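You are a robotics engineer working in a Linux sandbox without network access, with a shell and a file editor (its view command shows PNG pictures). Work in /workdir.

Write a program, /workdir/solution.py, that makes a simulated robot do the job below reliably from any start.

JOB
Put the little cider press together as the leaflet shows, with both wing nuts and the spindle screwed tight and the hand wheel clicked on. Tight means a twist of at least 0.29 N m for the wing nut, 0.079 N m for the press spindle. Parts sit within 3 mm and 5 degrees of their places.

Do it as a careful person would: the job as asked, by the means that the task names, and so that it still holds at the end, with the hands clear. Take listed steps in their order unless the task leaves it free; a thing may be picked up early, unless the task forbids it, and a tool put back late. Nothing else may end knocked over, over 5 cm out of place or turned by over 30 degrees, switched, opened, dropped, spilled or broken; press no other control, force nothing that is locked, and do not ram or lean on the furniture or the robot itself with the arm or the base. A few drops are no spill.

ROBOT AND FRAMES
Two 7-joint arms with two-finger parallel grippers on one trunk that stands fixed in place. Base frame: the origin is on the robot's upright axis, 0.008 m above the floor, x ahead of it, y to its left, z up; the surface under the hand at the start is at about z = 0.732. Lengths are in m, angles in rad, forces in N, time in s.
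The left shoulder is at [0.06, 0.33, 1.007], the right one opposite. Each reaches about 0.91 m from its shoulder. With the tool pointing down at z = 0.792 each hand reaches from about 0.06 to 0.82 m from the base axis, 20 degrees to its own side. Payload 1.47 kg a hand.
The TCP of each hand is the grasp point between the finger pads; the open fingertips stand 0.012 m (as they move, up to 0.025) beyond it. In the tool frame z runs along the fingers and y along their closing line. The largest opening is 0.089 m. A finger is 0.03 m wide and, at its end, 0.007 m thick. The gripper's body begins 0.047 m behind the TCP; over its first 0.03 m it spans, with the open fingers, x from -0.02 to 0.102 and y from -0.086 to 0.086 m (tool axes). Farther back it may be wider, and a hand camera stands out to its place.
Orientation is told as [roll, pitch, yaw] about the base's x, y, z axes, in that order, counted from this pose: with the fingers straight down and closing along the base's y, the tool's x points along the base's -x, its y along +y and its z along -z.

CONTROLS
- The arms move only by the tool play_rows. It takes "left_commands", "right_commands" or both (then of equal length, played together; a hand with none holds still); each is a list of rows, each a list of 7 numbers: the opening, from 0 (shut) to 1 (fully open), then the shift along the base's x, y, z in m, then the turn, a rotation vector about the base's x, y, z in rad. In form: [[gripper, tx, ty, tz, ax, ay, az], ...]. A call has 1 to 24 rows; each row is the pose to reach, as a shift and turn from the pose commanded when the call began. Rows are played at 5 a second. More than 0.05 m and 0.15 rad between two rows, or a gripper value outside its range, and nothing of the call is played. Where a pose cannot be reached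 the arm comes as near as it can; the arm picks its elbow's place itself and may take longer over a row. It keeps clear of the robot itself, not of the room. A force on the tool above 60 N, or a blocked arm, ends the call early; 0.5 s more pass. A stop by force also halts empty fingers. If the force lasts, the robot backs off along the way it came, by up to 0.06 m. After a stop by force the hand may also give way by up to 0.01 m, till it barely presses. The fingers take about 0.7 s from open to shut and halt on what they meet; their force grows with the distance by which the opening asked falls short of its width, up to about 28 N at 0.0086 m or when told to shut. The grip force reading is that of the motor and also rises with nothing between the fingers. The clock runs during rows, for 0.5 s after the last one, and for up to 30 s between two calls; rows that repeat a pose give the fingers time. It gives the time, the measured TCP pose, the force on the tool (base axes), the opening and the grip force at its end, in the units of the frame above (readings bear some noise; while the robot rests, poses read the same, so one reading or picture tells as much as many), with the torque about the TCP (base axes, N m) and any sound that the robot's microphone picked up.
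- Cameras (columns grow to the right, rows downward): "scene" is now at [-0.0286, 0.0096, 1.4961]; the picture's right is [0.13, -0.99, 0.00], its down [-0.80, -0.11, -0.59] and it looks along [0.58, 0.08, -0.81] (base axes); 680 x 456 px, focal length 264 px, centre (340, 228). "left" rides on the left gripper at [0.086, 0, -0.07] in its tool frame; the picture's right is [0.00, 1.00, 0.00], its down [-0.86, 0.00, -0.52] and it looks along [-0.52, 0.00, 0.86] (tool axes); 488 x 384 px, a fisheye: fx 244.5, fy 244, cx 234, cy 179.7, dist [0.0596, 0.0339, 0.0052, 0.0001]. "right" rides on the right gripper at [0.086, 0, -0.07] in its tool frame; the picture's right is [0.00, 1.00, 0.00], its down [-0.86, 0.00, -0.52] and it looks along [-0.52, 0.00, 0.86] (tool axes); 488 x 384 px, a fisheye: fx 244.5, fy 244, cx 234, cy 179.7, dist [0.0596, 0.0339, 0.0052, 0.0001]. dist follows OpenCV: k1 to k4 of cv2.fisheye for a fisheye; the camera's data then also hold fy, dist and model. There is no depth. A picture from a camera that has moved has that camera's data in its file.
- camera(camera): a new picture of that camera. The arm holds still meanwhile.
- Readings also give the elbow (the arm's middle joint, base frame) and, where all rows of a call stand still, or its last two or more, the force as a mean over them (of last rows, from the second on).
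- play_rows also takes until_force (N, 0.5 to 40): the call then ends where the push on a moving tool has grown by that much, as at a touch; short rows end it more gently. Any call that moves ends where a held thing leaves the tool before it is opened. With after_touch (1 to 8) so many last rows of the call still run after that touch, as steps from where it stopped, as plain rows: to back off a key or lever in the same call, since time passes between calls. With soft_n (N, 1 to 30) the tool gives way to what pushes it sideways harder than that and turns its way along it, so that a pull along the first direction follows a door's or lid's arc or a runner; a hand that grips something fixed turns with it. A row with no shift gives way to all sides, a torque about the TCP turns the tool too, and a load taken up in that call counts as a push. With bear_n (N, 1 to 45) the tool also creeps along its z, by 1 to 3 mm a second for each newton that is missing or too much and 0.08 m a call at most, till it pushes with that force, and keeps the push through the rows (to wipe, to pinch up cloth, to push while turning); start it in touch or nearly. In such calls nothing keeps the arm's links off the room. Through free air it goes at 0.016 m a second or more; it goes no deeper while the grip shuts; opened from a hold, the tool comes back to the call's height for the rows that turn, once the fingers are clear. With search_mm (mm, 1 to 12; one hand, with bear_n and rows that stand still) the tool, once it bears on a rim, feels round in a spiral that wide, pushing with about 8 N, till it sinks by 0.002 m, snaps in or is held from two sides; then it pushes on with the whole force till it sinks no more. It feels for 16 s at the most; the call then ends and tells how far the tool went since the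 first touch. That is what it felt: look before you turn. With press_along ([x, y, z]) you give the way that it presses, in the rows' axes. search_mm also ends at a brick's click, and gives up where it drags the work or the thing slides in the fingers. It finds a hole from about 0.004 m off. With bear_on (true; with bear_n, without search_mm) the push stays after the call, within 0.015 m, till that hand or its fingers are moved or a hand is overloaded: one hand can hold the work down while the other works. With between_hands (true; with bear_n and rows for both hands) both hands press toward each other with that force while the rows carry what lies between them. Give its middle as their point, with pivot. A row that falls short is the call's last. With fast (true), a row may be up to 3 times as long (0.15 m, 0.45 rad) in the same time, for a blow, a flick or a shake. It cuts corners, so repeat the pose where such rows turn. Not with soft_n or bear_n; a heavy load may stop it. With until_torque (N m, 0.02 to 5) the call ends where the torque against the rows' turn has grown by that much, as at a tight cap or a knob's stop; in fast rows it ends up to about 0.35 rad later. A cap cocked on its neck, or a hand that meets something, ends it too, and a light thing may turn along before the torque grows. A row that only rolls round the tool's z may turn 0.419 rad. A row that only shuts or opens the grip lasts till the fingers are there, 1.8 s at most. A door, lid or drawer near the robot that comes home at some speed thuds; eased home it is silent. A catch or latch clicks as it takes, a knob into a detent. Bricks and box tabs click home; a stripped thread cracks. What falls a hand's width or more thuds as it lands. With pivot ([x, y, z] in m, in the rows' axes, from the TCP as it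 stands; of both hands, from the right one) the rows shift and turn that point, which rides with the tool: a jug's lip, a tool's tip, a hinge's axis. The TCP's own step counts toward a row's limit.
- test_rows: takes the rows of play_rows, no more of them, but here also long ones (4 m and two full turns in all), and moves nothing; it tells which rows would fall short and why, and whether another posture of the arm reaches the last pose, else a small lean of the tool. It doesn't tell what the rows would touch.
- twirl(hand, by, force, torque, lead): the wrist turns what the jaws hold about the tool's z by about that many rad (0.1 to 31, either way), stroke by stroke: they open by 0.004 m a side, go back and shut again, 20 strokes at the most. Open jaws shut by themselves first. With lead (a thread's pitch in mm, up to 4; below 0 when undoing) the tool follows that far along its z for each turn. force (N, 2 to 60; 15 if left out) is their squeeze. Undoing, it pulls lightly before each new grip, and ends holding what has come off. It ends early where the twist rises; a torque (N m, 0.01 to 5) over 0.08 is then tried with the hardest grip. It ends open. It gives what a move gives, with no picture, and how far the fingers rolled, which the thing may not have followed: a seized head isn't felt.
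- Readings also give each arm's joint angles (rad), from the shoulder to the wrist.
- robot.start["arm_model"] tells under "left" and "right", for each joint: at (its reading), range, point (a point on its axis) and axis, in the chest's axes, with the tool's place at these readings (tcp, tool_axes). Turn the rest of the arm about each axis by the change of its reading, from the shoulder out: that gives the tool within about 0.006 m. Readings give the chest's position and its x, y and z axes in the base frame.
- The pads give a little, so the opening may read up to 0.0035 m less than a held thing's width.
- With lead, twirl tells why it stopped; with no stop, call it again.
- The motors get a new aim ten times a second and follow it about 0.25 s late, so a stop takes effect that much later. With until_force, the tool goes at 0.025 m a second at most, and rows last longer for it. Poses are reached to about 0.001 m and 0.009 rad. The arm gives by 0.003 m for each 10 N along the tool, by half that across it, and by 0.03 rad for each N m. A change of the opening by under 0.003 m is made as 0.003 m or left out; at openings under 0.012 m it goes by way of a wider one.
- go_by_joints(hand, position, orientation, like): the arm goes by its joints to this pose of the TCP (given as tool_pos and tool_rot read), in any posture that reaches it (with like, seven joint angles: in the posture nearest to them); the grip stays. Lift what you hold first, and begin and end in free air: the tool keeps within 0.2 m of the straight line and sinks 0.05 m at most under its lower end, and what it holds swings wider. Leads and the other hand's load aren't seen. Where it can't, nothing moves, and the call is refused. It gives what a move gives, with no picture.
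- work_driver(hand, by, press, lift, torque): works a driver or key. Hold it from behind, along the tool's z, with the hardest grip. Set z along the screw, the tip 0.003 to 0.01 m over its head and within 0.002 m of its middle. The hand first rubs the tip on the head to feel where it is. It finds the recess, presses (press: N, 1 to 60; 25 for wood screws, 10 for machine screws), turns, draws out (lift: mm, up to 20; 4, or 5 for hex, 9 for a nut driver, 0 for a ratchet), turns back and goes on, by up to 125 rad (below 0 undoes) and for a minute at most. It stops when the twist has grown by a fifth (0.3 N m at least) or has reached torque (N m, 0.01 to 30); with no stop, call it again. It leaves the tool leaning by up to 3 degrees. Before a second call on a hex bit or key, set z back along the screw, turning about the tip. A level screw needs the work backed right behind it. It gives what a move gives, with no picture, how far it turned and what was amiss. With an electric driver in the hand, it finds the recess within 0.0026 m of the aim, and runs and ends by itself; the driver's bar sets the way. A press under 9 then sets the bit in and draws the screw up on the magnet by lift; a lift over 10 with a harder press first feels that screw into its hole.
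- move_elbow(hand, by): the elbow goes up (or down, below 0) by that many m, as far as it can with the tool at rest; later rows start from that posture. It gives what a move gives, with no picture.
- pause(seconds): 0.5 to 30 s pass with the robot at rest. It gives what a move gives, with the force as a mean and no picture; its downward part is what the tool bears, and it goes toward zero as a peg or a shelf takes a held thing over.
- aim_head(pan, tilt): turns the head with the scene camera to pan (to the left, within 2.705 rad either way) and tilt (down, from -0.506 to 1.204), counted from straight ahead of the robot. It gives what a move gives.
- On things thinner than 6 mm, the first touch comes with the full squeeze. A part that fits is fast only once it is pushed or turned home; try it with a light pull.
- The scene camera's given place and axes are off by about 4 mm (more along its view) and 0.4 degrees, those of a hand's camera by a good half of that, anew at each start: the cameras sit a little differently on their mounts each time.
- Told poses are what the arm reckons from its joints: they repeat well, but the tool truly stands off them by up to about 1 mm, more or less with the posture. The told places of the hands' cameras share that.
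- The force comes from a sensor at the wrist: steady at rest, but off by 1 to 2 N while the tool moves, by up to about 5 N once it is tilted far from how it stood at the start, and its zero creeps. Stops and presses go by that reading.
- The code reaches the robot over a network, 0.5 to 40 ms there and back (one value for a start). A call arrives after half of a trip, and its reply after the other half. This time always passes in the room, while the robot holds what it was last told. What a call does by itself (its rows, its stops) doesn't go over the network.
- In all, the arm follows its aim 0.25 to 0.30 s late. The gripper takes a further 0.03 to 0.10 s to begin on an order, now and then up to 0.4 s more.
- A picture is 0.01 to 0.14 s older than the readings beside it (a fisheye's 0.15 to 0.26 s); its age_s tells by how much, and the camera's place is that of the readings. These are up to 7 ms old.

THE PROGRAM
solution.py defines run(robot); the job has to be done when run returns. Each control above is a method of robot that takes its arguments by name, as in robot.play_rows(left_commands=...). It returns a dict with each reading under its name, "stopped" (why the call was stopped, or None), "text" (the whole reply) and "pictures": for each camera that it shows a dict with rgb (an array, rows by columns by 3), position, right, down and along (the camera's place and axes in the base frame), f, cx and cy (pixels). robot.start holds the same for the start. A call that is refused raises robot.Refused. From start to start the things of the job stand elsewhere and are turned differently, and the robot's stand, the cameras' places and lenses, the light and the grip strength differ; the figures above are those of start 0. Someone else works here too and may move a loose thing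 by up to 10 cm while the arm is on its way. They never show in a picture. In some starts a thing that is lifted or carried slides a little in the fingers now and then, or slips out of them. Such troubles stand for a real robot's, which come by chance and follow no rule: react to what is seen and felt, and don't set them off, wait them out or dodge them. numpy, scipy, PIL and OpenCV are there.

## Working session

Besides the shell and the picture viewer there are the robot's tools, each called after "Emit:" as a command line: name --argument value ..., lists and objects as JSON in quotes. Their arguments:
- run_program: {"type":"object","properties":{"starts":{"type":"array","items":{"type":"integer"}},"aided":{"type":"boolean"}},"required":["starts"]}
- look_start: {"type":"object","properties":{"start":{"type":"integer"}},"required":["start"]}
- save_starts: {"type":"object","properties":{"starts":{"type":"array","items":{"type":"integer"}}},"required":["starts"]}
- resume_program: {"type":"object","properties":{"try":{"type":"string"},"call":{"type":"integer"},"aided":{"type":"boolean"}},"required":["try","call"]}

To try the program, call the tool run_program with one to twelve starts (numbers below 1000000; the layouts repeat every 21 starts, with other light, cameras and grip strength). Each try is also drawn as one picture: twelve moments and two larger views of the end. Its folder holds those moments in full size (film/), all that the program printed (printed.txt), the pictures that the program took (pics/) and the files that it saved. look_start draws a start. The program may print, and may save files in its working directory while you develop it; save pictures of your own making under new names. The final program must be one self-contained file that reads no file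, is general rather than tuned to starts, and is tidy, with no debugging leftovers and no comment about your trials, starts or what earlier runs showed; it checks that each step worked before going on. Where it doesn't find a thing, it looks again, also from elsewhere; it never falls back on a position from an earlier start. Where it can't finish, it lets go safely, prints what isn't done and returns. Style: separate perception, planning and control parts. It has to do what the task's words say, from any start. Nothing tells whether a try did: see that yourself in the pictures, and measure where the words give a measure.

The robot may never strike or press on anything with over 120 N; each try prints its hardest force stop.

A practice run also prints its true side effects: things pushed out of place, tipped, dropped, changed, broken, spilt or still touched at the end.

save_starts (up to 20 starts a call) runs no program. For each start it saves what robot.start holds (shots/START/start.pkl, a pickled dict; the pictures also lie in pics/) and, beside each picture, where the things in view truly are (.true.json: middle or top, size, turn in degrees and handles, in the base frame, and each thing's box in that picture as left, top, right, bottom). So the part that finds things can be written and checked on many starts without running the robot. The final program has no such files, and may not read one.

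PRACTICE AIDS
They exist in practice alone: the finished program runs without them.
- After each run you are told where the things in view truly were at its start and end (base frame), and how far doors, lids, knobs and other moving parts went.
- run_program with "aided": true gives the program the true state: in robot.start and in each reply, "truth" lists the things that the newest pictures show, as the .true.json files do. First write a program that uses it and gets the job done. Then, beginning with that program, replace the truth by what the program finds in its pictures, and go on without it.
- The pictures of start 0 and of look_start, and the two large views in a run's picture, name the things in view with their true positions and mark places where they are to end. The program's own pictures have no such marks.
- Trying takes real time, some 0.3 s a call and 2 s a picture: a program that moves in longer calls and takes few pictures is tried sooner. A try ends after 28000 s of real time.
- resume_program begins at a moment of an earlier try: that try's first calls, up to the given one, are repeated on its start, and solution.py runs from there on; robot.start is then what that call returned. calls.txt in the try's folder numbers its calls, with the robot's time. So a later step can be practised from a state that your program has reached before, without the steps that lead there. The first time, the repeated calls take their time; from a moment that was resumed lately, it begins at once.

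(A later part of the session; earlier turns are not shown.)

```bash
cd /workdir && wc -l src/*.py dev/*.py
```

```text
   126 src/10_geometry.py
   120 src/20_shapes.py
   142 src/30_models.py
    51 src/35_kinds.py
    84 src/40_view.py
    88 src/45_fit.py
   125 src/50_search.py
    76 src/60_kinematics.py
    92 src/62_routes.py
    26 src/64_layout.py
   183 src/66_grasps.py
    87 src/70_control.py
    57 dev/base0.py
     7 dev/build.py
    41 dev/cam.py
    23 dev/dbg.py
    35 dev/e0.py
    23 dev/e1.py
    17 dev/e2.py
    15 dev/e3.py
     6 dev/e3b.py
    46 dev/e3c.py
    22 dev/e4.py
    38 dev/e5.py
    19 dev/kin.py
    80 dev/lib.py
    30 dev/m_fing.py
    32 dev/m_pan.py
    57 dev/m_parts.py
    21 dev/rect.py
    20 dev/show.py
    67 dev/survey_prog.py
     9 dev/t.py
  1865 total
```

```bash
cd /workdir && cat src/00* src/10_geometry.py src/20_shapes.py src/30_models.py src/35_kinds.py 2>/dev/null
```

```text
"""Puts the little cider press together.

Sections: geometry, models of the parts, perception, planning, control, and the job itself.
Lengths are in m and angles in rad; a pose is a 4 x 4 matrix in the robot's base frame.
"""
import copy
import functools
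import itertools
import math

import cv2
import numpy as np
from scipy import ndimage
from scipy.spatial.transform import Rotation

MM = 0.001
PI = math.pi
X, Y, Z = np.eye(3)


class Trouble(Exception):
    """A step did not work out; whoever catches it may try again."""


# ======================================================================================
# Geometry
# ======================================================================================

def norm(v):
    return float(np.linalg.norm(v))


def unit(v):
    v = np.asarray(v, float)
    return v / np.maximum(np.linalg.norm(v, axis=-1, keepdims=True), 1e-12)


def wrap(angle, period=2 * PI):
    return (angle + period / 2) % period - period / 2


def rotation(vector):
    """Matrix of a rotation vector."""
    angle = math.sqrt(vector[0] ** 2 + vector[1] ** 2 + vector[2] ** 2)
    if angle < 1e-12:
        return np.eye(3)
    x, y, z = vector[0] / angle, vector[1] / angle, vector[2] / angle
    cross = np.array([[0, -z, y], [z, 0, -x], [-y, x, 0]])
    return np.eye(3) + math.sin(angle) * cross + (1 - math.cos(angle)) * cross @ cross


def rotation_vector(matrix):
    return Rotation.from_matrix(matrix[:3, :3]).as_rotvec()


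def pose(position=(0, 0, 0), axes=None):
    result = np.eye(4)
    result[:3, 3] = position
    if axes is not None:
        result[:3, :3] = axes
    return result


def shift(x=0.0, y=0.0, z=0.0):
    return pose((x, y, z))


def turn(axis, angle):
    return pose(axes=rotation(np.asarray(axis) * angle))


def flat(position, yaw=0.0):
    """Level pose with the given heading."""
    return pose(position, rotation(Z * yaw))


def inverse(frame):
    return pose(-frame[:3, :3].T @ frame[:3, 3], frame[:3, :3].T)


def carry(frame, points):
    return np.asarray(points) @ frame[:3, :3].T + frame[:3, 3]


def moved(frame, offset):
    return pose(frame[:3, 3] + offset, frame[:3, :3])


def raised(frame, height):
    return moved(frame, Z * height)


def nudged(frame, twist):
    """The pose shifted by twist[:3] and turned about its origin by twist[3:], in the outer axes."""
    return pose(frame[:3, 3] + twist[:3], rotation(twist[3:]) @ frame[:3, :3])


def difference(start, end):
    """The twist that nudges start onto end."""
    return np.concatenate([end[:3, 3] - start[:3, 3], rotation_vector(end[:3, :3] @ start[:3, :3].T)])


def heading(vector):
    return math.atan2(vector[1], vector[0])


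def bearing(angle):
    return np.array([math.cos(angle), math.sin(angle), 0.0])


def angle_between(a, b):
    return math.acos(float(np.clip(unit(a) @ unit(b), -1, 1)))


def aligned(frame, direction):
    """The pose turned about its origin the shortest way that lays its z along the direction."""
    axis = np.cross(frame[:3, 2], direction)
    axis = unit(axis) if norm(axis) > 1e-9 else frame[:3, 0]
    return nudged(frame, np.concatenate([np.zeros(3), axis * angle_between(frame[:3, 2], direction)]))


def tool_pose(position, yaw=0.0, lean=0.0):
    """Tool pointing down; a positive lean tips its body away from the side that bears the camera."""
    return pose(position, rotation(Z * yaw) @ rotation(Y * lean) @ np.diag([-1.0, 1.0, -1.0]))


class Shape:
    """A rigid thing: sample points on its edges and the convex solids that can hide them.

    A sample with a radius lies on the axis of a cylinder and stands for a point of its outline.
    """

    def __init__(self, spacing=2 * MM):
        self.spacing = spacing
        self.points = np.zeros((0, 3))
        self.tangents = np.zeros((0, 3))
        self.radii = np.zeros(0)
        self.solids = []
        self.hulls = []

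    def _add(self, points, tangents, radius=0.0):
        self.points = np.vstack([self.points, points])
        self.tangents = np.vstack([self.tangents, np.broadcast_to(tangents, points.shape)])
        self.radii = np.concatenate([self.radii, np.full(len(points), radius)])
        return self

    def line(self, start, end, radius=0.0, trim=0.8 * MM, count=None):
        start, end = np.asarray(start, float), np.asarray(end, float)
        along, length = unit(end - start), norm(end - start) - 2 * trim
        count = count or max(1, round(length / self.spacing))
        steps = trim + (np.arange(count) + 0.5) / count * length
        return self._add(start + steps[:, None] * along, along, radius)

    def loop(self, corners, z):
        corners = [(*corner, z) for corner in corners]
        for start, end in zip(corners, corners[1:] + corners[:1]):
            self.line(start, end)
        return self

    def circle(self, radius, z, x=0.0, y=0.0):
        count = max(10, round(2 * PI * radius / self.spacing))
        angles = (np.arange(count) + 0.5) * 2 * PI / count
        cos, sin, zero = np.cos(angles), np.sin(angles), np.zeros(count)
        return self._add(np.stack([x + radius * cos, y + radius * sin, zero + z], 1), np.stack([-sin, cos, zero], 1))

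    def solid(self, corners, low, high):
        """An upright prism over a convex, anticlockwise polygon; it hides but shows no edges."""
        corners = np.asarray(corners, float)
        sides = np.roll(corners, -1, 0) - corners
        normals = unit(np.stack([sides[:, 1], -sides[:, 0], 0 * sides[:, 0]], 1))
        offsets = np.sum(normals[:, :2] * corners, 1)
        self.solids.append((np.vstack([normals, Z, -Z]), np.concatenate([offsets, [high, -low]])))
        return self.bulk(corners, low, high)

    def bulk(self, corners, low, high):
        """An upright prism that only counts as an obstacle."""
        self.hulls.append(np.array([(x, y, z) for z in (low, high) for x, y in corners]))
        return self

    def prism(self, corners, low, high, foot=True):
        self.loop(corners, high)
        if foot:
            self.loop(corners, low)
        if high - low > 6 * MM:
            for corner in corners:
                self.line((*corner, low), (*corner, high))
        return self.solid(corners, low, high)

    def cylinder(self, radius, low, high, x=0.0, y=0.0, foot=True, top=True):
        for z in [low] * foot + [high] * top:
            self.circle(radius, z, x, y)
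        for side in (-1, 1):
            self.line((x, y, low), (x, y, high), side * radius)
        return self.solid(polygon(radius, 12 if radius < 0.02 else 20) + (x, y), low, high)

    def ring(self, inner, outer, low, high, hiding=False):
        """The wall of a tube, without edges."""
        inside, outside = polygon(inner, 24), polygon(outer, 24)
        for i in range(24):
            (self.solid if hiding else self.bulk)([inside[i - 1], outside[i - 1], outside[i], inside[i]], low, high)
        return self

    def join(self, other, frame=np.eye(4), edges=True):
        """Adds another shape at the given pose, with its edges or only as something that hides."""
        if edges:
            self.points = np.vstack([self.points, carry(frame, other.points)])
            self.tangents = np.vstack([self.tangents, other.tangents @ frame[:3, :3].T])
            self.radii = np.concatenate([self.radii, other.radii])
        for normals, offsets in other.solids:
            normals = normals @ frame[:3, :3].T
            self.solids.append((normals, offsets + normals @ frame[:3, 3]))
        self.hulls += [carry(frame, hull) for hull in other.hulls]
        return self

    def seen_from(self, eye):
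        """The sample points, those of the cylinders moved to where the eye sees their outline."""
        sight = eye - self.points
        sight -= self.tangents * np.sum(sight * self.tangents, 1, keepdims=True)
        ratio = np.abs(self.radii) / np.maximum(np.linalg.norm(sight, axis=1), np.abs(self.radii) + 1e-9)
        sight = unit(sight)
        sideways = np.cross(self.tangents, sight) * (self.radii * np.sqrt(1 - ratio ** 2))[:, None]
        return self.points + sideways + sight * (np.abs(self.radii) * ratio)[:, None]

    def hides(self, points, eye, margin=-0.2 * MM):
        """Tells for each point whether a solid, grown by the margin, stands between it and the eye."""
        hidden = np.zeros(len(points), bool)
        for normals, offsets in self.solids:
            room = offsets + margin - points @ normals.T
            rate = (eye - points) @ normals.T
            rate = np.where(np.abs(rate) < 1e-12, 1e-12, rate)
            crossing = room / rate
            enters = np.where(rate < 0, crossing, 0).max(1)
            leaves = np.where(rate > 0, crossing, 1).min(1)
            hidden |= np.maximum(enters, 0) < np.minimum(leaves, 1)
        return hidden


def polygon(radius, corners, phase=0.0):
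    angles = phase + np.arange(corners) * 2 * PI / corners
    return radius * np.stack([np.cos(angles), np.sin(angles)], 1)


def rectangle(length, width, x=0.0, y=0.0):
    return np.array([(-1, -1), (1, -1), (1, 1), (-1, 1)]) * (length / 2, width / 2) + (x, y)


# ======================================================================================
# Models of the hand and of the parts
# ======================================================================================

FULL_OPENING = 0.089


def fingertip(opening):
    """How far the fingertips stand beyond the TCP; they swing out on an arc as the hand shuts."""
    return -0.0303 + math.sqrt(0.055 ** 2 - (opening / 2 - 0.009) ** 2)


def hand_boxes(opening):
    """Boxes (low corner, high corner) in the tool frame that cover the hand; the pads come first."""
    half, tip = opening / 2, fingertip(opening)
    knuckle = 0.056 + 0.72 * half
    finger = [((-0.015, half, tip - 0.044), (0.015, half + 0.007, tip)),
              ((-0.009, half + 0.007, tip - 0.044), (0.009, half + 0.014, tip - 0.009)),
              ((-0.014, half + 0.002, tip - 0.06), (0.014, half + 0.02, tip - 0.038)),
              ((-0.013, half + 0.006, tip - 0.08), (0.013, knuckle, tip - 0.052))]
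    boxes = []
    for (x0, y0, z0), (x1, y1, z1) in finger:
        boxes += [((x0, y0, z0), (x1, y1, z1)), ((x0, -y1, z0), (x1, -y0, z1))]
    boxes += [((-0.022, -0.05, -0.062), (0.022, 0.05, -0.046)),
              ((-0.029, -0.053, -0.1), (0.029, 0.053, -0.062)),
              ((-0.04, -0.053, -0.18), (0.04, 0.053, -0.1)),
              ((-0.059, -0.018, -0.152), (-0.03, 0.018, -0.098)),
              ((-0.05, -0.05, -0.29), (0.05, 0.05, -0.18)),
              ((0.03, -0.008, -0.13), (0.085, 0.008, -0.085)),
              ((0.072, -0.014, -0.102), (0.111, 0.014, -0.062))]
    return np.array(boxes)


@functools.lru_cache(maxsize=64)
def hand_shape(opening):
    """The hand as something that hides a part of its own camera's picture."""
    shape = Shape()
    for low, high in hand_boxes(opening)[:10]:
        shape.solid(rectangle(*(high - low)[:2], *(high + low)[:2] / 2), low[2], high[2])
    return shape


def finger_outline(opening):
    """The edges of the open fingers that their own camera sees against the table."""
    half, tip, shape = opening / 2, fingertip(opening), Shape(1.5 * MM)
    for side in (-1, 1):
        shape.line((0.015, side * (half + 0.0073), tip - 0.014), (0.015, side * (half + 0.0073), tip - 0.003))
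        shape.line((0.015, side * (half + 0.002), tip - 0.0015), (0.015, side * (half + 0.0065), tip - 0.0015), count=4)
        shape.line((-0.011, side * (half + 0.00085), tip), (0.011, side * (half + 0.00085), tip))
        shape.line((-0.015, side * (half + 0.00036), tip - 0.032), (-0.015, side * (half + 0.00036), tip - 0.005))
    return shape


# The pan's origin is on the table under its middle, and its x runs through both posts.
PAN_RADIUS, SPOUT_REACH, PAN_FLOOR, RING_TOP = 0.125, 0.149, 0.030, 0.046
SLOT_RADIUS, POST_OFFSET, SHOULDER, POST_TOP = 0.066, 0.104, 0.180, 0.212
SLOTS = [turn(Z, PI / 12 + k * PI / 6) @ shift(SLOT_RADIUS, 0, PAN_FLOOR) for k in range(12)]


def pan_shape():
    shape, segment = Shape(7 * MM), Shape(4 * MM)
    segment.loop(rectangle(0.0099, 0.0261), 0.0154)
    for x in (-0.01, 0.01):
        segment.line((x, -0.013, 0.0154), (x, 0.013, 0.0154))
    for slot in SLOTS:
        shape.join(segment, slot)
    shape.circle(PAN_RADIUS, 0.0447).circle(0.1203, 0.0447)
    shape.spacing = 4 * MM
    for x in (-POST_OFFSET, POST_OFFSET):
        shape.cylinder(0.0079, 0.06, SHOULDER, x, foot=False).solid(polygon(0.012, 8) + (x, 0), PAN_FLOOR, 0.06)
        shape.cylinder(0.004, SHOULDER + 0.002, POST_TOP - 0.004, x, foot=False, top=False)
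        shape.bulk(polygon(0.004, 8) + (x, 0), SHOULDER, POST_TOP)
    shape.bulk(polygon(PAN_RADIUS, 24), 0, PAN_FLOOR).bulk(rectangle(0.012, 2 * SPOUT_REACH), 0, PAN_FLOOR)
    return shape.ring(0.056, 0.076, 0, RING_TOP).ring(0.12, PAN_RADIUS, 0, RING_TOP)


def nut_shape():
    """Origin in the middle of the underside, z along the thread, x through both wings."""
    wing = np.array([(8.7, 2.4), (17.0, 3.7), (23.2, 14.3), (22.2, 23.1), (13.8, 23.2), (8.3, 13.9)]) * MM
    shape = Shape(1.6 * MM).cylinder(0.009, 0, NUT_HUB)
    for angle in (0, PI):
        shape.join(Shape(1.6 * MM).prism(wing, -0.002, 0.002), turn(Z, angle) @ turn(X, PI / 2))
    return shape


def spindle_shape():
    """Origin under the collar, z toward the peg that takes the wheel."""
    shape = Shape(1.6 * MM).cylinder(COLLAR_RADIUS, 0, COLLAR_HEIGHT)
    shape.cylinder(0.0044, COLLAR_HEIGHT, PEG_TOP, foot=False)
    return shape.cylinder(0.0047, -THREAD_LENGTH, 0, top=False)


def beam_shape():
    shape = Shape(4 * MM).prism(rectangle(0.24, BEAM_WIDTH), 0, BEAM_HEIGHT)
    shape.spacing = 2 * MM
    shape.circle(0.0063, BEAM_HEIGHT)
    return shape.circle(0.0048, BEAM_HEIGHT, -POST_OFFSET).circle(0.0048, BEAM_HEIGHT, POST_OFFSET)


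def board_shape():
    """The wooden board with the block in which the spindle can stand; origin under the block's hole."""
    shape = Shape(5 * MM).prism(rectangle(0.15, 0.12, -0.045, -0.030), 0, BOARD_HEIGHT, foot=False)
    shape.spacing = 3 * MM
    return shape.prism(rectangle(0.05, 0.05), BOARD_HEIGHT, BLOCK_TOP).circle(0.0063, BLOCK_TOP)


def leaflet_shape():
    """The leaflet on its stand; origin under the middle of its lower edge, x toward its back."""
    half, depth, low, high = 0.2105, 0.151, 0.004, 0.266
    corners = [(0, -half, low), (0, half, low), (depth, half, high), (depth, -half, high)]
    shape = Shape(8 * MM)
    for start, end in zip(corners, corners[1:] + corners[:1]):
        shape.line(start, end)
    for share in np.arange(30) / 30:
        shape.bulk(rectangle(0.3, 2 * half, 0.15 + share * depth), 0, low + (share + 1 / 30) * (high - low))
    return shape


STAVE_THICKNESS, STAVE_WIDTH, STAVE_LENGTH = 0.010, 0.026, 0.100
HOOP_RADIUS, HOOP_INSIDE, HOOP_HEIGHT = 0.0765, 0.062, 0.020
DISC_RADIUS, PLATE_HEIGHT, RAM_HEIGHT = 0.0536, 0.020, 0.118
BEAM_WIDTH, BEAM_HEIGHT = 0.030, 0.017
NUT_HUB, NUT_SPAN = 0.0124, 0.0464
COLLAR_RADIUS, COLLAR_HEIGHT, PEG_TOP, THREAD_LENGTH = 0.0143, 0.016, 0.030, 0.031
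WHEEL_RADIUS, WHEEL_HEIGHT = 0.0275, 0.016
BOARD_HEIGHT, BLOCK_TOP = 0.0085, 0.046

PAN, NUT, SPINDLE, BEAM, BOARD = pan_shape(), nut_shape(), spindle_shape(), beam_shape(), board_shape()
LEAFLET = leaflet_shape()
RACK = Shape(5 * MM).prism(rectangle(0.252, 0.1), 0, 0.03)
POCKETS = [shift(0.042 * (column - 2.5), 0.028 * row, 0.01) for column in range(6) for row in (-1, 1)]
STAVE = Shape(3 * MM).prism(rectangle(STAVE_THICKNESS, STAVE_WIDTH), 0, STAVE_LENGTH)
FULL_RACK = functools.reduce(lambda shape, pocket: shape.join(STAVE, pocket), POCKETS, Shape().join(RACK))
HOOP = Shape(4 * MM).cylinder(HOOP_RADIUS, 0, HOOP_HEIGHT).circle(HOOP_INSIDE, HOOP_HEIGHT)
HOOP.hulls = Shape().ring(HOOP_INSIDE, HOOP_RADIUS, 0, HOOP_HEIGHT).hulls
PLATE = (Shape(4 * MM).circle(DISC_RADIUS, 0.005).solid(polygon(DISC_RADIUS, 16), 0, 0.005)
         .join(Shape().cylinder(0.008, 0.005, PLATE_HEIGHT)))
RAM = (Shape(3.5 * MM).cylinder(DISC_RADIUS, 0, 0.0184).cylinder(0.0194, 0.0184, 0.0237)
       .cylinder(0.0125, 0.0237, RAM_HEIGHT, foot=False))
WHEEL = Shape().cylinder(WHEEL_RADIUS, 0, WHEEL_HEIGHT).circle(0.0215, WHEEL_HEIGHT).circle(0.012, 0.0198)


LYING = turn(Y, PI / 2) @ turn(Z, PI / 2)


class Kind:
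    """One sort of thing as it rests on a level surface.

    rest is its pose over that surface, and levels are the heights of the edges that mark it from
    above. These look the same after a turn by period (0 if it is round), and twins are the changes
    of pose that they hardly tell apart. A small part may also lie on or against the board; its tint
    weighs red, green and blue so that it stands out against wood.
    """

    def __init__(self, name, shape, levels, period, rest=np.eye(4), tint=None, twins=(np.eye(4),)):
        self.name, self.shape, self.levels, self.period = name, shape, levels, period
        self.rest, self.tint, self.twins = rest, tint, twins


def turns(count, period=2 * PI):
    return [turn(Z, period * i / count) for i in range(count)]


STEEL, BRASS = (-1.0, 0.0, 1.0), (-0.4, 1.4, -1.0)
KINDS = {kind.name: kind for kind in [
    Kind("pan", PAN, [RING_TOP], PI / 6, twins=turns(6, PI)),
    Kind("leaflet", LEAFLET, [0.004], 2 * PI, twins=[shift(y=y) for y in np.arange(-0.09, 0.1, 0.015)]),
    Kind("rack", FULL_RACK, [0.03, 0.11], PI),
    Kind("board", BOARD, [BOARD_HEIGHT, BLOCK_TOP], 2 * PI),
    Kind("stave", STAVE, [0.11], PI, shift(z=0.01)),
    Kind("hoop", HOOP, [HOOP_HEIGHT], 0),
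    Kind("ram", RAM, [0.02, RAM_HEIGHT], 0),
    Kind("plate", PLATE, [0.005, PLATE_HEIGHT], 0),
    Kind("beam", BEAM, [BEAM_HEIGHT], PI),
    Kind("wheel", WHEEL, [WHEEL_HEIGHT], 0, tint=STEEL),
    Kind("spindle", SPINDLE, [0.016], 2 * PI, shift(z=COLLAR_RADIUS) @ LYING, STEEL,
         [np.eye(4), shift(z=COLLAR_HEIGHT) @ turn(Y, PI)]),
    Kind("nut", NUT, [0.011], 2 * PI, shift(z=0.009) @ LYING, BRASS)]}


class Thing:
    def __init__(self, kind, frame, shape=None):
        self.kind, self.frame, self.shape = kind, frame, shape or kind.shape

    @property
    def name(self):
        return self.kind.name

    @property
    def position(self):
        return self.frame[:3, 3]
```

```bash
cd /workdir && cat src/40_view.py src/45_fit.py src/50_search.py
```

```text
# ======================================================================================
# Perception
# ======================================================================================

class View:
    """A picture with the camera that took it; tool and opening tell where the fingers were."""

    def __init__(self, picture, correction=np.eye(4), tool=None, opening=None):
        axes = np.array([picture["right"], picture["down"], picture["along"]], float).T
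        self.frame = pose(picture["position"], Rotation.from_matrix(axes).as_matrix()) @ correction
        self.focal = np.array([picture["f"], picture.get("fy", picture["f"])])
        self.centre = np.array([picture["cx"], picture["cy"]])
        self.fisheye = np.array(picture["dist"]) if picture.get("model") == "fisheye" else None
        self.tool, self.opening = tool, opening
        self.rgb = cv2.GaussianBlur(picture["rgb"].astype(np.float32), (0, 0), 0.5)

    @property
    def eye(self):
        return self.frame[:3, 3]

    def project(self, points, frame=None):
        frame = self.frame if frame is None else frame
        local = (np.asarray(points) - frame[:3, 3]) @ frame[:3, :3]
        if self.fisheye is None:
            return local[..., :2] / np.maximum(local[..., 2:], 1e-3) * self.focal + self.centre
        radius = np.maximum(np.hypot(local[..., 0], local[..., 1]), 1e-12)
        scale = self._bend(np.arctan2(radius, local[..., 2])) / radius
        return local[..., :2] * scale[..., None] * self.focal + self.centre

    def _bend(self, angle):
        k, square = self.fisheye, angle * angle
        return angle * (1 + square * (k[0] + square * (k[1] + square * (k[2] + square * k[3]))))

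    def with_camera(self, frame):
        other = copy.copy(self)
        other.frame = frame
        return other

    def shows(self, points, behind_hand=False):
        """Tells which points lie in the picture and are not behind the hand that bears the camera."""
        pixels = self.project(points)
        height, width = self.rgb.shape[:2]
        shown = np.all((pixels > 4) & (pixels < (width - 5, height - 5)), axis=-1)
        if self.tool is not None and not behind_hand:
            to_tool = inverse(self.tool)
            shown &= ~hand_shape(self.opening).hides(carry(to_tool, points), carry(to_tool, self.eye), 1.2 * MM)
        return shown

    def merit(self, points):
        """From 0 to 1, how well the picture shows the points from above."""
        sight = self.eye - points
        steepness = np.clip(sight[..., 2] / np.linalg.norm(sight, axis=-1), 0, 1)
        return steepness ** 6 * self.shows(points.reshape(-1, 3)).reshape(steepness.shape)

    def sample(self, image, pixels):
        pixels = pixels.astype(np.float32)
        return cv2.remap(image, pixels[..., 0], pixels[..., 1], cv2.INTER_CUBIC, borderMode=cv2.BORDER_REPLICATE)

    def edges_near(self, points, tangents, reach):
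        """Looks across each model edge, up to reach pixels far, for the likeliest edge in the picture.

        Returns the pixels found, the directions in which it looked and a weight from 0 to 1 for each.
        """
        if not len(points):
            return np.zeros((0, 2)), np.zeros((0, 2)), np.zeros(0)
        pixels = self.project(points)
        along = unit(self.project(points + tangents * 0.2 * MM) - pixels)
        across = np.stack([-along[:, 1], along[:, 0]], 1)
        steps = np.arange(-reach - 1, reach + 1.01, 0.5)
        line = pixels[:, None] + steps[None, :, None] * across[:, None]
        rows = [self.sample(self.rgb, line + side * along[:, None]) for side in (-1.0, 0.0, 1.0)]
        profile = sum(rows) / 3
        light = np.sqrt(profile[:, 1:-1].mean(2) + 15) / 10
        slope = np.linalg.norm(profile[:, 2:] - profile[:, :-2], axis=2) / light
        drift = np.linalg.norm(rows[2] - rows[0], axis=2)[:, 1:-1] / 2 / light
        before, middle, after = slope[:, :-2], slope[:, 1:-1], slope[:, 2:]
        strength = np.maximum(middle - 1.2 * drift[:, 1:-1] - 1.0, 0) * (middle >= before) * (middle > after)
        merit = strength / (strength + 12) * np.exp(-(steps[2:-2] / reach) ** 2 * 1.5)
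        index = np.arange(len(points)), merit.argmax(1)
        curve = np.minimum(before[index] - 2 * middle[index] + after[index], -1e-6)
        offset = steps[2:-2][index[1]] + 0.25 * np.clip((before[index] - after[index]) / curve, -1, 1)
        return pixels + offset[:, None] * across, across, strength[index] ** 2 / (strength[index] ** 2 + 16)


class Sighting:
    """The edges of one shape as they were found in one picture."""

    def __init__(self, view, shape, frame, camera, reach, own_hand=False):
        eye = carry(inverse(frame), camera[:3, 3])
        points = shape.seen_from(eye)
        looking = view.with_camera(camera)
        shown = ~shape.hides(points, eye) & looking.shows(carry(frame, points), behind_hand=own_hand)
        self.view, self.points = view, points[shown]
        self.pixels, self.across, self.weights = looking.edges_near(
            carry(frame, self.points), shape.tangents[shown] @ frame[:3, :3].T, reach)

    def misses(self, frame, camera):
        return np.sum((self.pixels - self.view.project(carry(frame, self.points), camera)) * self.across, 1)


def adjust(views, shapes, arrange, spread, reaches, own_hand=()):
    """Finds the unknowns that lay the shapes' edges onto those in the pictures.

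    arrange(unknowns) gives a (shape pose, camera pose) for each view. The unknowns start at zero and
    are expected to stay within their spread. Returns them with the share of the edges that were
    confirmed and the number of edge points in sight.
    """
    spread = np.asarray(spread, float)
    free = np.nonzero(spread > 0)[0]
    unknowns = np.zeros(len(spread))
    support, count = 0.0, 0
    for reach in reaches:
        sightings = [Sighting(view, shape, *places, reach, i in own_hand)
                     for i, (view, shape, places) in enumerate(zip(views, shapes, arrange(unknowns)))]

        def misses(values):
            return np.concatenate([seen.misses(*places) for seen, places in zip(sightings, arrange(values))])

        errors, weights = misses(unknowns), np.concatenate([seen.weights for seen in sightings])
        count = len(errors)
        if count < 8:
            return unknowns, 0.0, count
        slopes = np.stack([(errors - misses(unknowns + 1e-5 * np.eye(len(spread))[i])) / 1e-5 for i in free], 1)
        step, stiffness = np.zeros(len(free)), 1 / spread[free] ** 2
        for tolerance in np.array([3, 2, 1.4, 1, 1]) * max(0.45, reach / 5):
            trust = 0.5 * weights / (1 + ((errors - slopes @ step) / tolerance) ** 2)
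            step = np.linalg.solve(slopes.T @ (slopes * trust[:, None]) + np.diag(stiffness),
                                   slopes.T @ (trust * errors) - stiffness * unknowns[free])
        unknowns[free] += step
        support = float(np.mean(weights * np.exp(-((errors - slopes @ step) / 0.9) ** 2)))
    return unknowns, support, count


class Fit:
    """A pose found in pictures, with the share of the model's edges that the pictures confirm."""

    def __init__(self, frame, support, count):
        self.frame, self.support, self.count = frame, support, count
        self.score = support


def fit_pose(views, shape, guess, spread, reaches=(6, 4, 3, 2, 1.5), about=None):
    """Refines a pose; spread says how far it may shift along and turn about a frame's axes, by default its own."""
    about = guess if about is None else about
    local = inverse(about) @ guess

    def arrange(twist):
        frame = about @ nudged(np.eye(4), twist) @ local
        return [(frame, view.frame) for view in views]

    if not views:
        return Fit(guess, 0.0, 0)
    twist, support, count = adjust(views, [shape] * len(views), arrange, spread, reaches)
    return Fit(arrange(twist)[0][0], support, count)


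def calibrate(views, pan):
    """Finds how a hand camera really sits, from pictures that show the open fingers and the pan."""
    def arrange(values):
        cameras = [view.frame @ nudged(np.eye(4), values[:6]) for view in views]
        frame = nudged(pan, np.array([*values[6:9], 0, 0, values[9]]))
        slack = values[10:].reshape(-1, 3)
        return ([(view.tool, camera) for view, camera in zip(views, cameras)]
                + [(moved(frame, offset), camera) for offset, camera in zip(slack, cameras)])

    count = len(views)
    spread = [3 * MM] * 3 + [0.004] * 3 + [6 * MM] * 3 + [0.03] + [0.35 * MM] * 3 * count
    shapes = [finger_outline(view.opening) for view in views] + [PAN] * count
    values, support, _ = adjust(views * 2, shapes, arrange, spread, (12, 9, 6, 4, 3, 2, 1.5), range(count))
    return nudged(np.eye(4), values[:6]), support


class Overview:
    """Top-down maps of what several pictures show at a given height, to search them for a thing."""

    STRIDE = 8

    def __init__(self, views, low, high, cell):
        self.views, self.corner, self.cell = views, np.array(low), cell
        self.blocks = np.ceil((np.array(high) - low) / (cell * self.STRIDE)).astype(int)
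        self.size = self.blocks * self.STRIDE
        self.known = {}

    def _enlarged(self, coarse):
        return cv2.resize(coarse.astype(np.float32), tuple(self.size[::-1]), interpolation=cv2.INTER_LINEAR)

    def maps(self, height):
        """The edges (strength times cosine and sine of twice their normal's heading) and the colours."""
        if height not in self.known:
            cells = (np.indices(self.blocks).transpose(1, 2, 0) + 0.5) * self.STRIDE - 0.5
            points = np.dstack([self.corner + cells * self.cell, np.full(self.blocks, height)])
            edges, weights = np.zeros((*self.size, 2), np.float32), np.zeros((*self.size, 1), np.float32)
            colours = np.zeros((*self.size, 3), np.float32)
            for view in self.views:
                weight = view.merit(points)
                weight *= ndimage.binary_erosion(weight > 0, border_value=1)
                if weight.max() < 0.02:
                    continue
                image = view.sample(np.log(view.rgb + 10), self._enlarged(view.project(points)))
                image, weight = cv2.GaussianBlur(image, (0, 0), 0.7), self._enlarged(weight)[..., None]
                dx, dy = (cv2.Sobel(image, cv2.CV_32F, *order) for order in ((0, 1), (1, 0)))
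                slope = cv2.merge([cv2.transform(part, np.ones((1, 3))) for part in (dx * dx - dy * dy, 2 * dx * dy)])
                strength = cv2.magnitude(*cv2.split(slope))[..., None]
                grain = np.median(strength[weight > weight.max() / 4])
                edges += slope * weight / (strength + 12 * grain + 0.1)
                colours += image * weight
                weights += weight
            usual = colours.sum((0, 1)) / (weights.sum() + 1e-6)
            self.known[height] = edges / (weights + 0.02), (colours + 0.002 * usual) / (weights + 0.002)
        return self.known[height]

    def _edge_scores(self, kind, floor, yaw):
        points, normals, levels = outline_from_above(kind)
        cells = np.round(points @ rotation(Z * yaw)[:2, :2].T / self.cell).astype(int)
        half, scores = np.abs(cells).max(), 0
        for (index, level), (part, wave) in itertools.product(enumerate(kind.levels), enumerate((np.cos, np.sin))):
            kernel = np.zeros((2 * half + 1, 2 * half + 1), np.float32)
            np.add.at(kernel, tuple(cells[levels == index].T + half), wave(2 * (normals[levels == index] + yaw)))
            edges = self.maps(round(floor + level, 4))[0][..., part]
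            scores = scores + cv2.filter2D(edges, -1, kernel / len(points), borderType=cv2.BORDER_CONSTANT)
        return scores

    def _tint_scores(self, kind, floor, yaw):
        half, border = int(0.042 / self.cell), 2 * round(5 * MM / self.cell) + 1
        inside = np.zeros((2 * half + 1, 2 * half + 1), np.float32)
        for hull in kind.shape.hulls:
            cells = np.round((carry(turn(Z, yaw) @ kind.rest, hull)[:, 1::-1] / self.cell + half) * 16)
            cv2.fillConvexPoly(inside, cv2.convexHull(cells.astype(np.int32)), 1.0, shift=4)
        around = cv2.dilate(inside, cv2.getStructuringElement(cv2.MORPH_ELLIPSE, (border, border))) - inside
        tint = self.maps(round(floor + kind.levels[0], 4))[1] @ np.float32(kind.tint)
        within, without = (cv2.filter2D(tint, -1, mask / mask.sum()) for mask in (inside, around))
        scatter = sum(cv2.filter2D(tint * tint, -1, mask / mask.sum()) for mask in (inside, around))
        contrast = within - without
        return contrast / np.sqrt(contrast ** 2 + 2 * np.maximum(scatter - within ** 2 - without ** 2, 0) + 0.03)

    def spots(self, kind, floor):
        """The likeliest poses of a thing that rests at the given height, with scores up to 1, best first."""
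        radius = np.linalg.norm(outline_from_above(kind)[0], axis=1).max()
        best, yaws = np.full(self.size, -1.0, np.float32), np.zeros(self.size, np.float32)
        for yaw in np.linspace(0, kind.period, max(1, round(kind.period * radius / (4.5 * MM))), endpoint=False):
            scores = self._edge_scores(kind, floor, yaw)
            if kind.tint:
                scores = 0.4 * scores + 0.6 * self._tint_scores(kind, floor, yaw)
            yaws[scores > best] = yaw
            best = np.maximum(best, scores)
        peaks = np.argwhere(best == cv2.dilate(best, np.ones((2 * round(0.016 / self.cell) + 1,) * 2)))
        peaks = peaks[np.argsort(-best[tuple(peaks.T)])[:60]]
        return [(float(best[tuple(peak)]), flat((*(self.corner + peak * self.cell), floor), yaws[tuple(peak)]) @ kind.rest)
                for peak in peaks]


@functools.lru_cache(maxsize=None)
def outline_from_above(kind):
    """The level edges that show from above: their places, the headings of their normals, and their levels."""
    eye = carry(inverse(kind.rest), 3 * Z)
    points = kind.shape.seen_from(eye)
    shown = ~kind.shape.hides(points, eye, -0.05 * MM)
    points, tangents = carry(kind.rest, points), kind.shape.tangents @ kind.rest[:3, :3].T
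    gaps = np.abs(points[:, 2:] - np.array(kind.levels))
    shown &= (np.abs(tangents[:, 2]) < 0.75) & (gaps.min(1) < 12 * MM)
    return points[shown, :2], np.arctan2(tangents[shown, 0], -tangents[shown, 1]), gaps[shown].argmin(1)


def best_views(views, point, count=3):
    merits = [float(view.merit(point[None])[0]) for view in views]
    return [views[i] for i in np.argsort(merits)[::-1][:count] if merits[i] > max(merits) / 8]


def fit_resting(views, kind, guess, slack=5 * MM, reaches=(5, 4, 3, 2, 1.5), shape=None):
    """Refines the pose of a thing at rest; a small part may also be propped up."""
    radius = np.linalg.norm(outline_from_above(kind)[0], axis=1).max()
    lift, tilt = (0.7 * slack, 25 * slack) if kind.tint else (0.5 * MM, 0)
    spread = [slack, slack, lift, tilt, tilt, slack / radius if kind.period else 0]
    return fit_pose(views, shape or kind.shape, guess, spread, reaches, pose(guess[:3, 3]))


def search(overview, kind, floor, vacant=lambda point: True, count=1):
    """Finds things of a kind at places that are vacant; returns their fits, the most convincing first."""
    found = []
    spots = (spot for spot in overview.spots(kind, floor) if vacant(spot[1][:3, 3]))
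    for score, guess in itertools.islice(spots, 2 + count):
        views = best_views(overview.views, guess[:3, 3])
        fit = max((fit_resting(views, kind, guess @ twin) for twin in kind.twins), key=lambda fit: fit.support)
        fit.score = score + fit.support
        found.append(fit)
    return sorted(found, key=lambda fit: -fit.score)


def fit_held(view, shape, hold, slack=2 * MM):
    """Finds how a part sits between the pads; the fit's frame is its pose in the tool's axes."""
    pads = view.tool @ shift(z=fingertip(view.opening) - 0.01)
    spread = [slack, 0.3 * MM, slack, 0.004, 20 * slack, 5 * slack]
    fit = fit_pose([view], shape, view.tool @ hold, spread, (8, 6, 4, 3, 2, 1.5), pads)
    fit.frame = inverse(view.tool) @ fit.frame
    return fit
```

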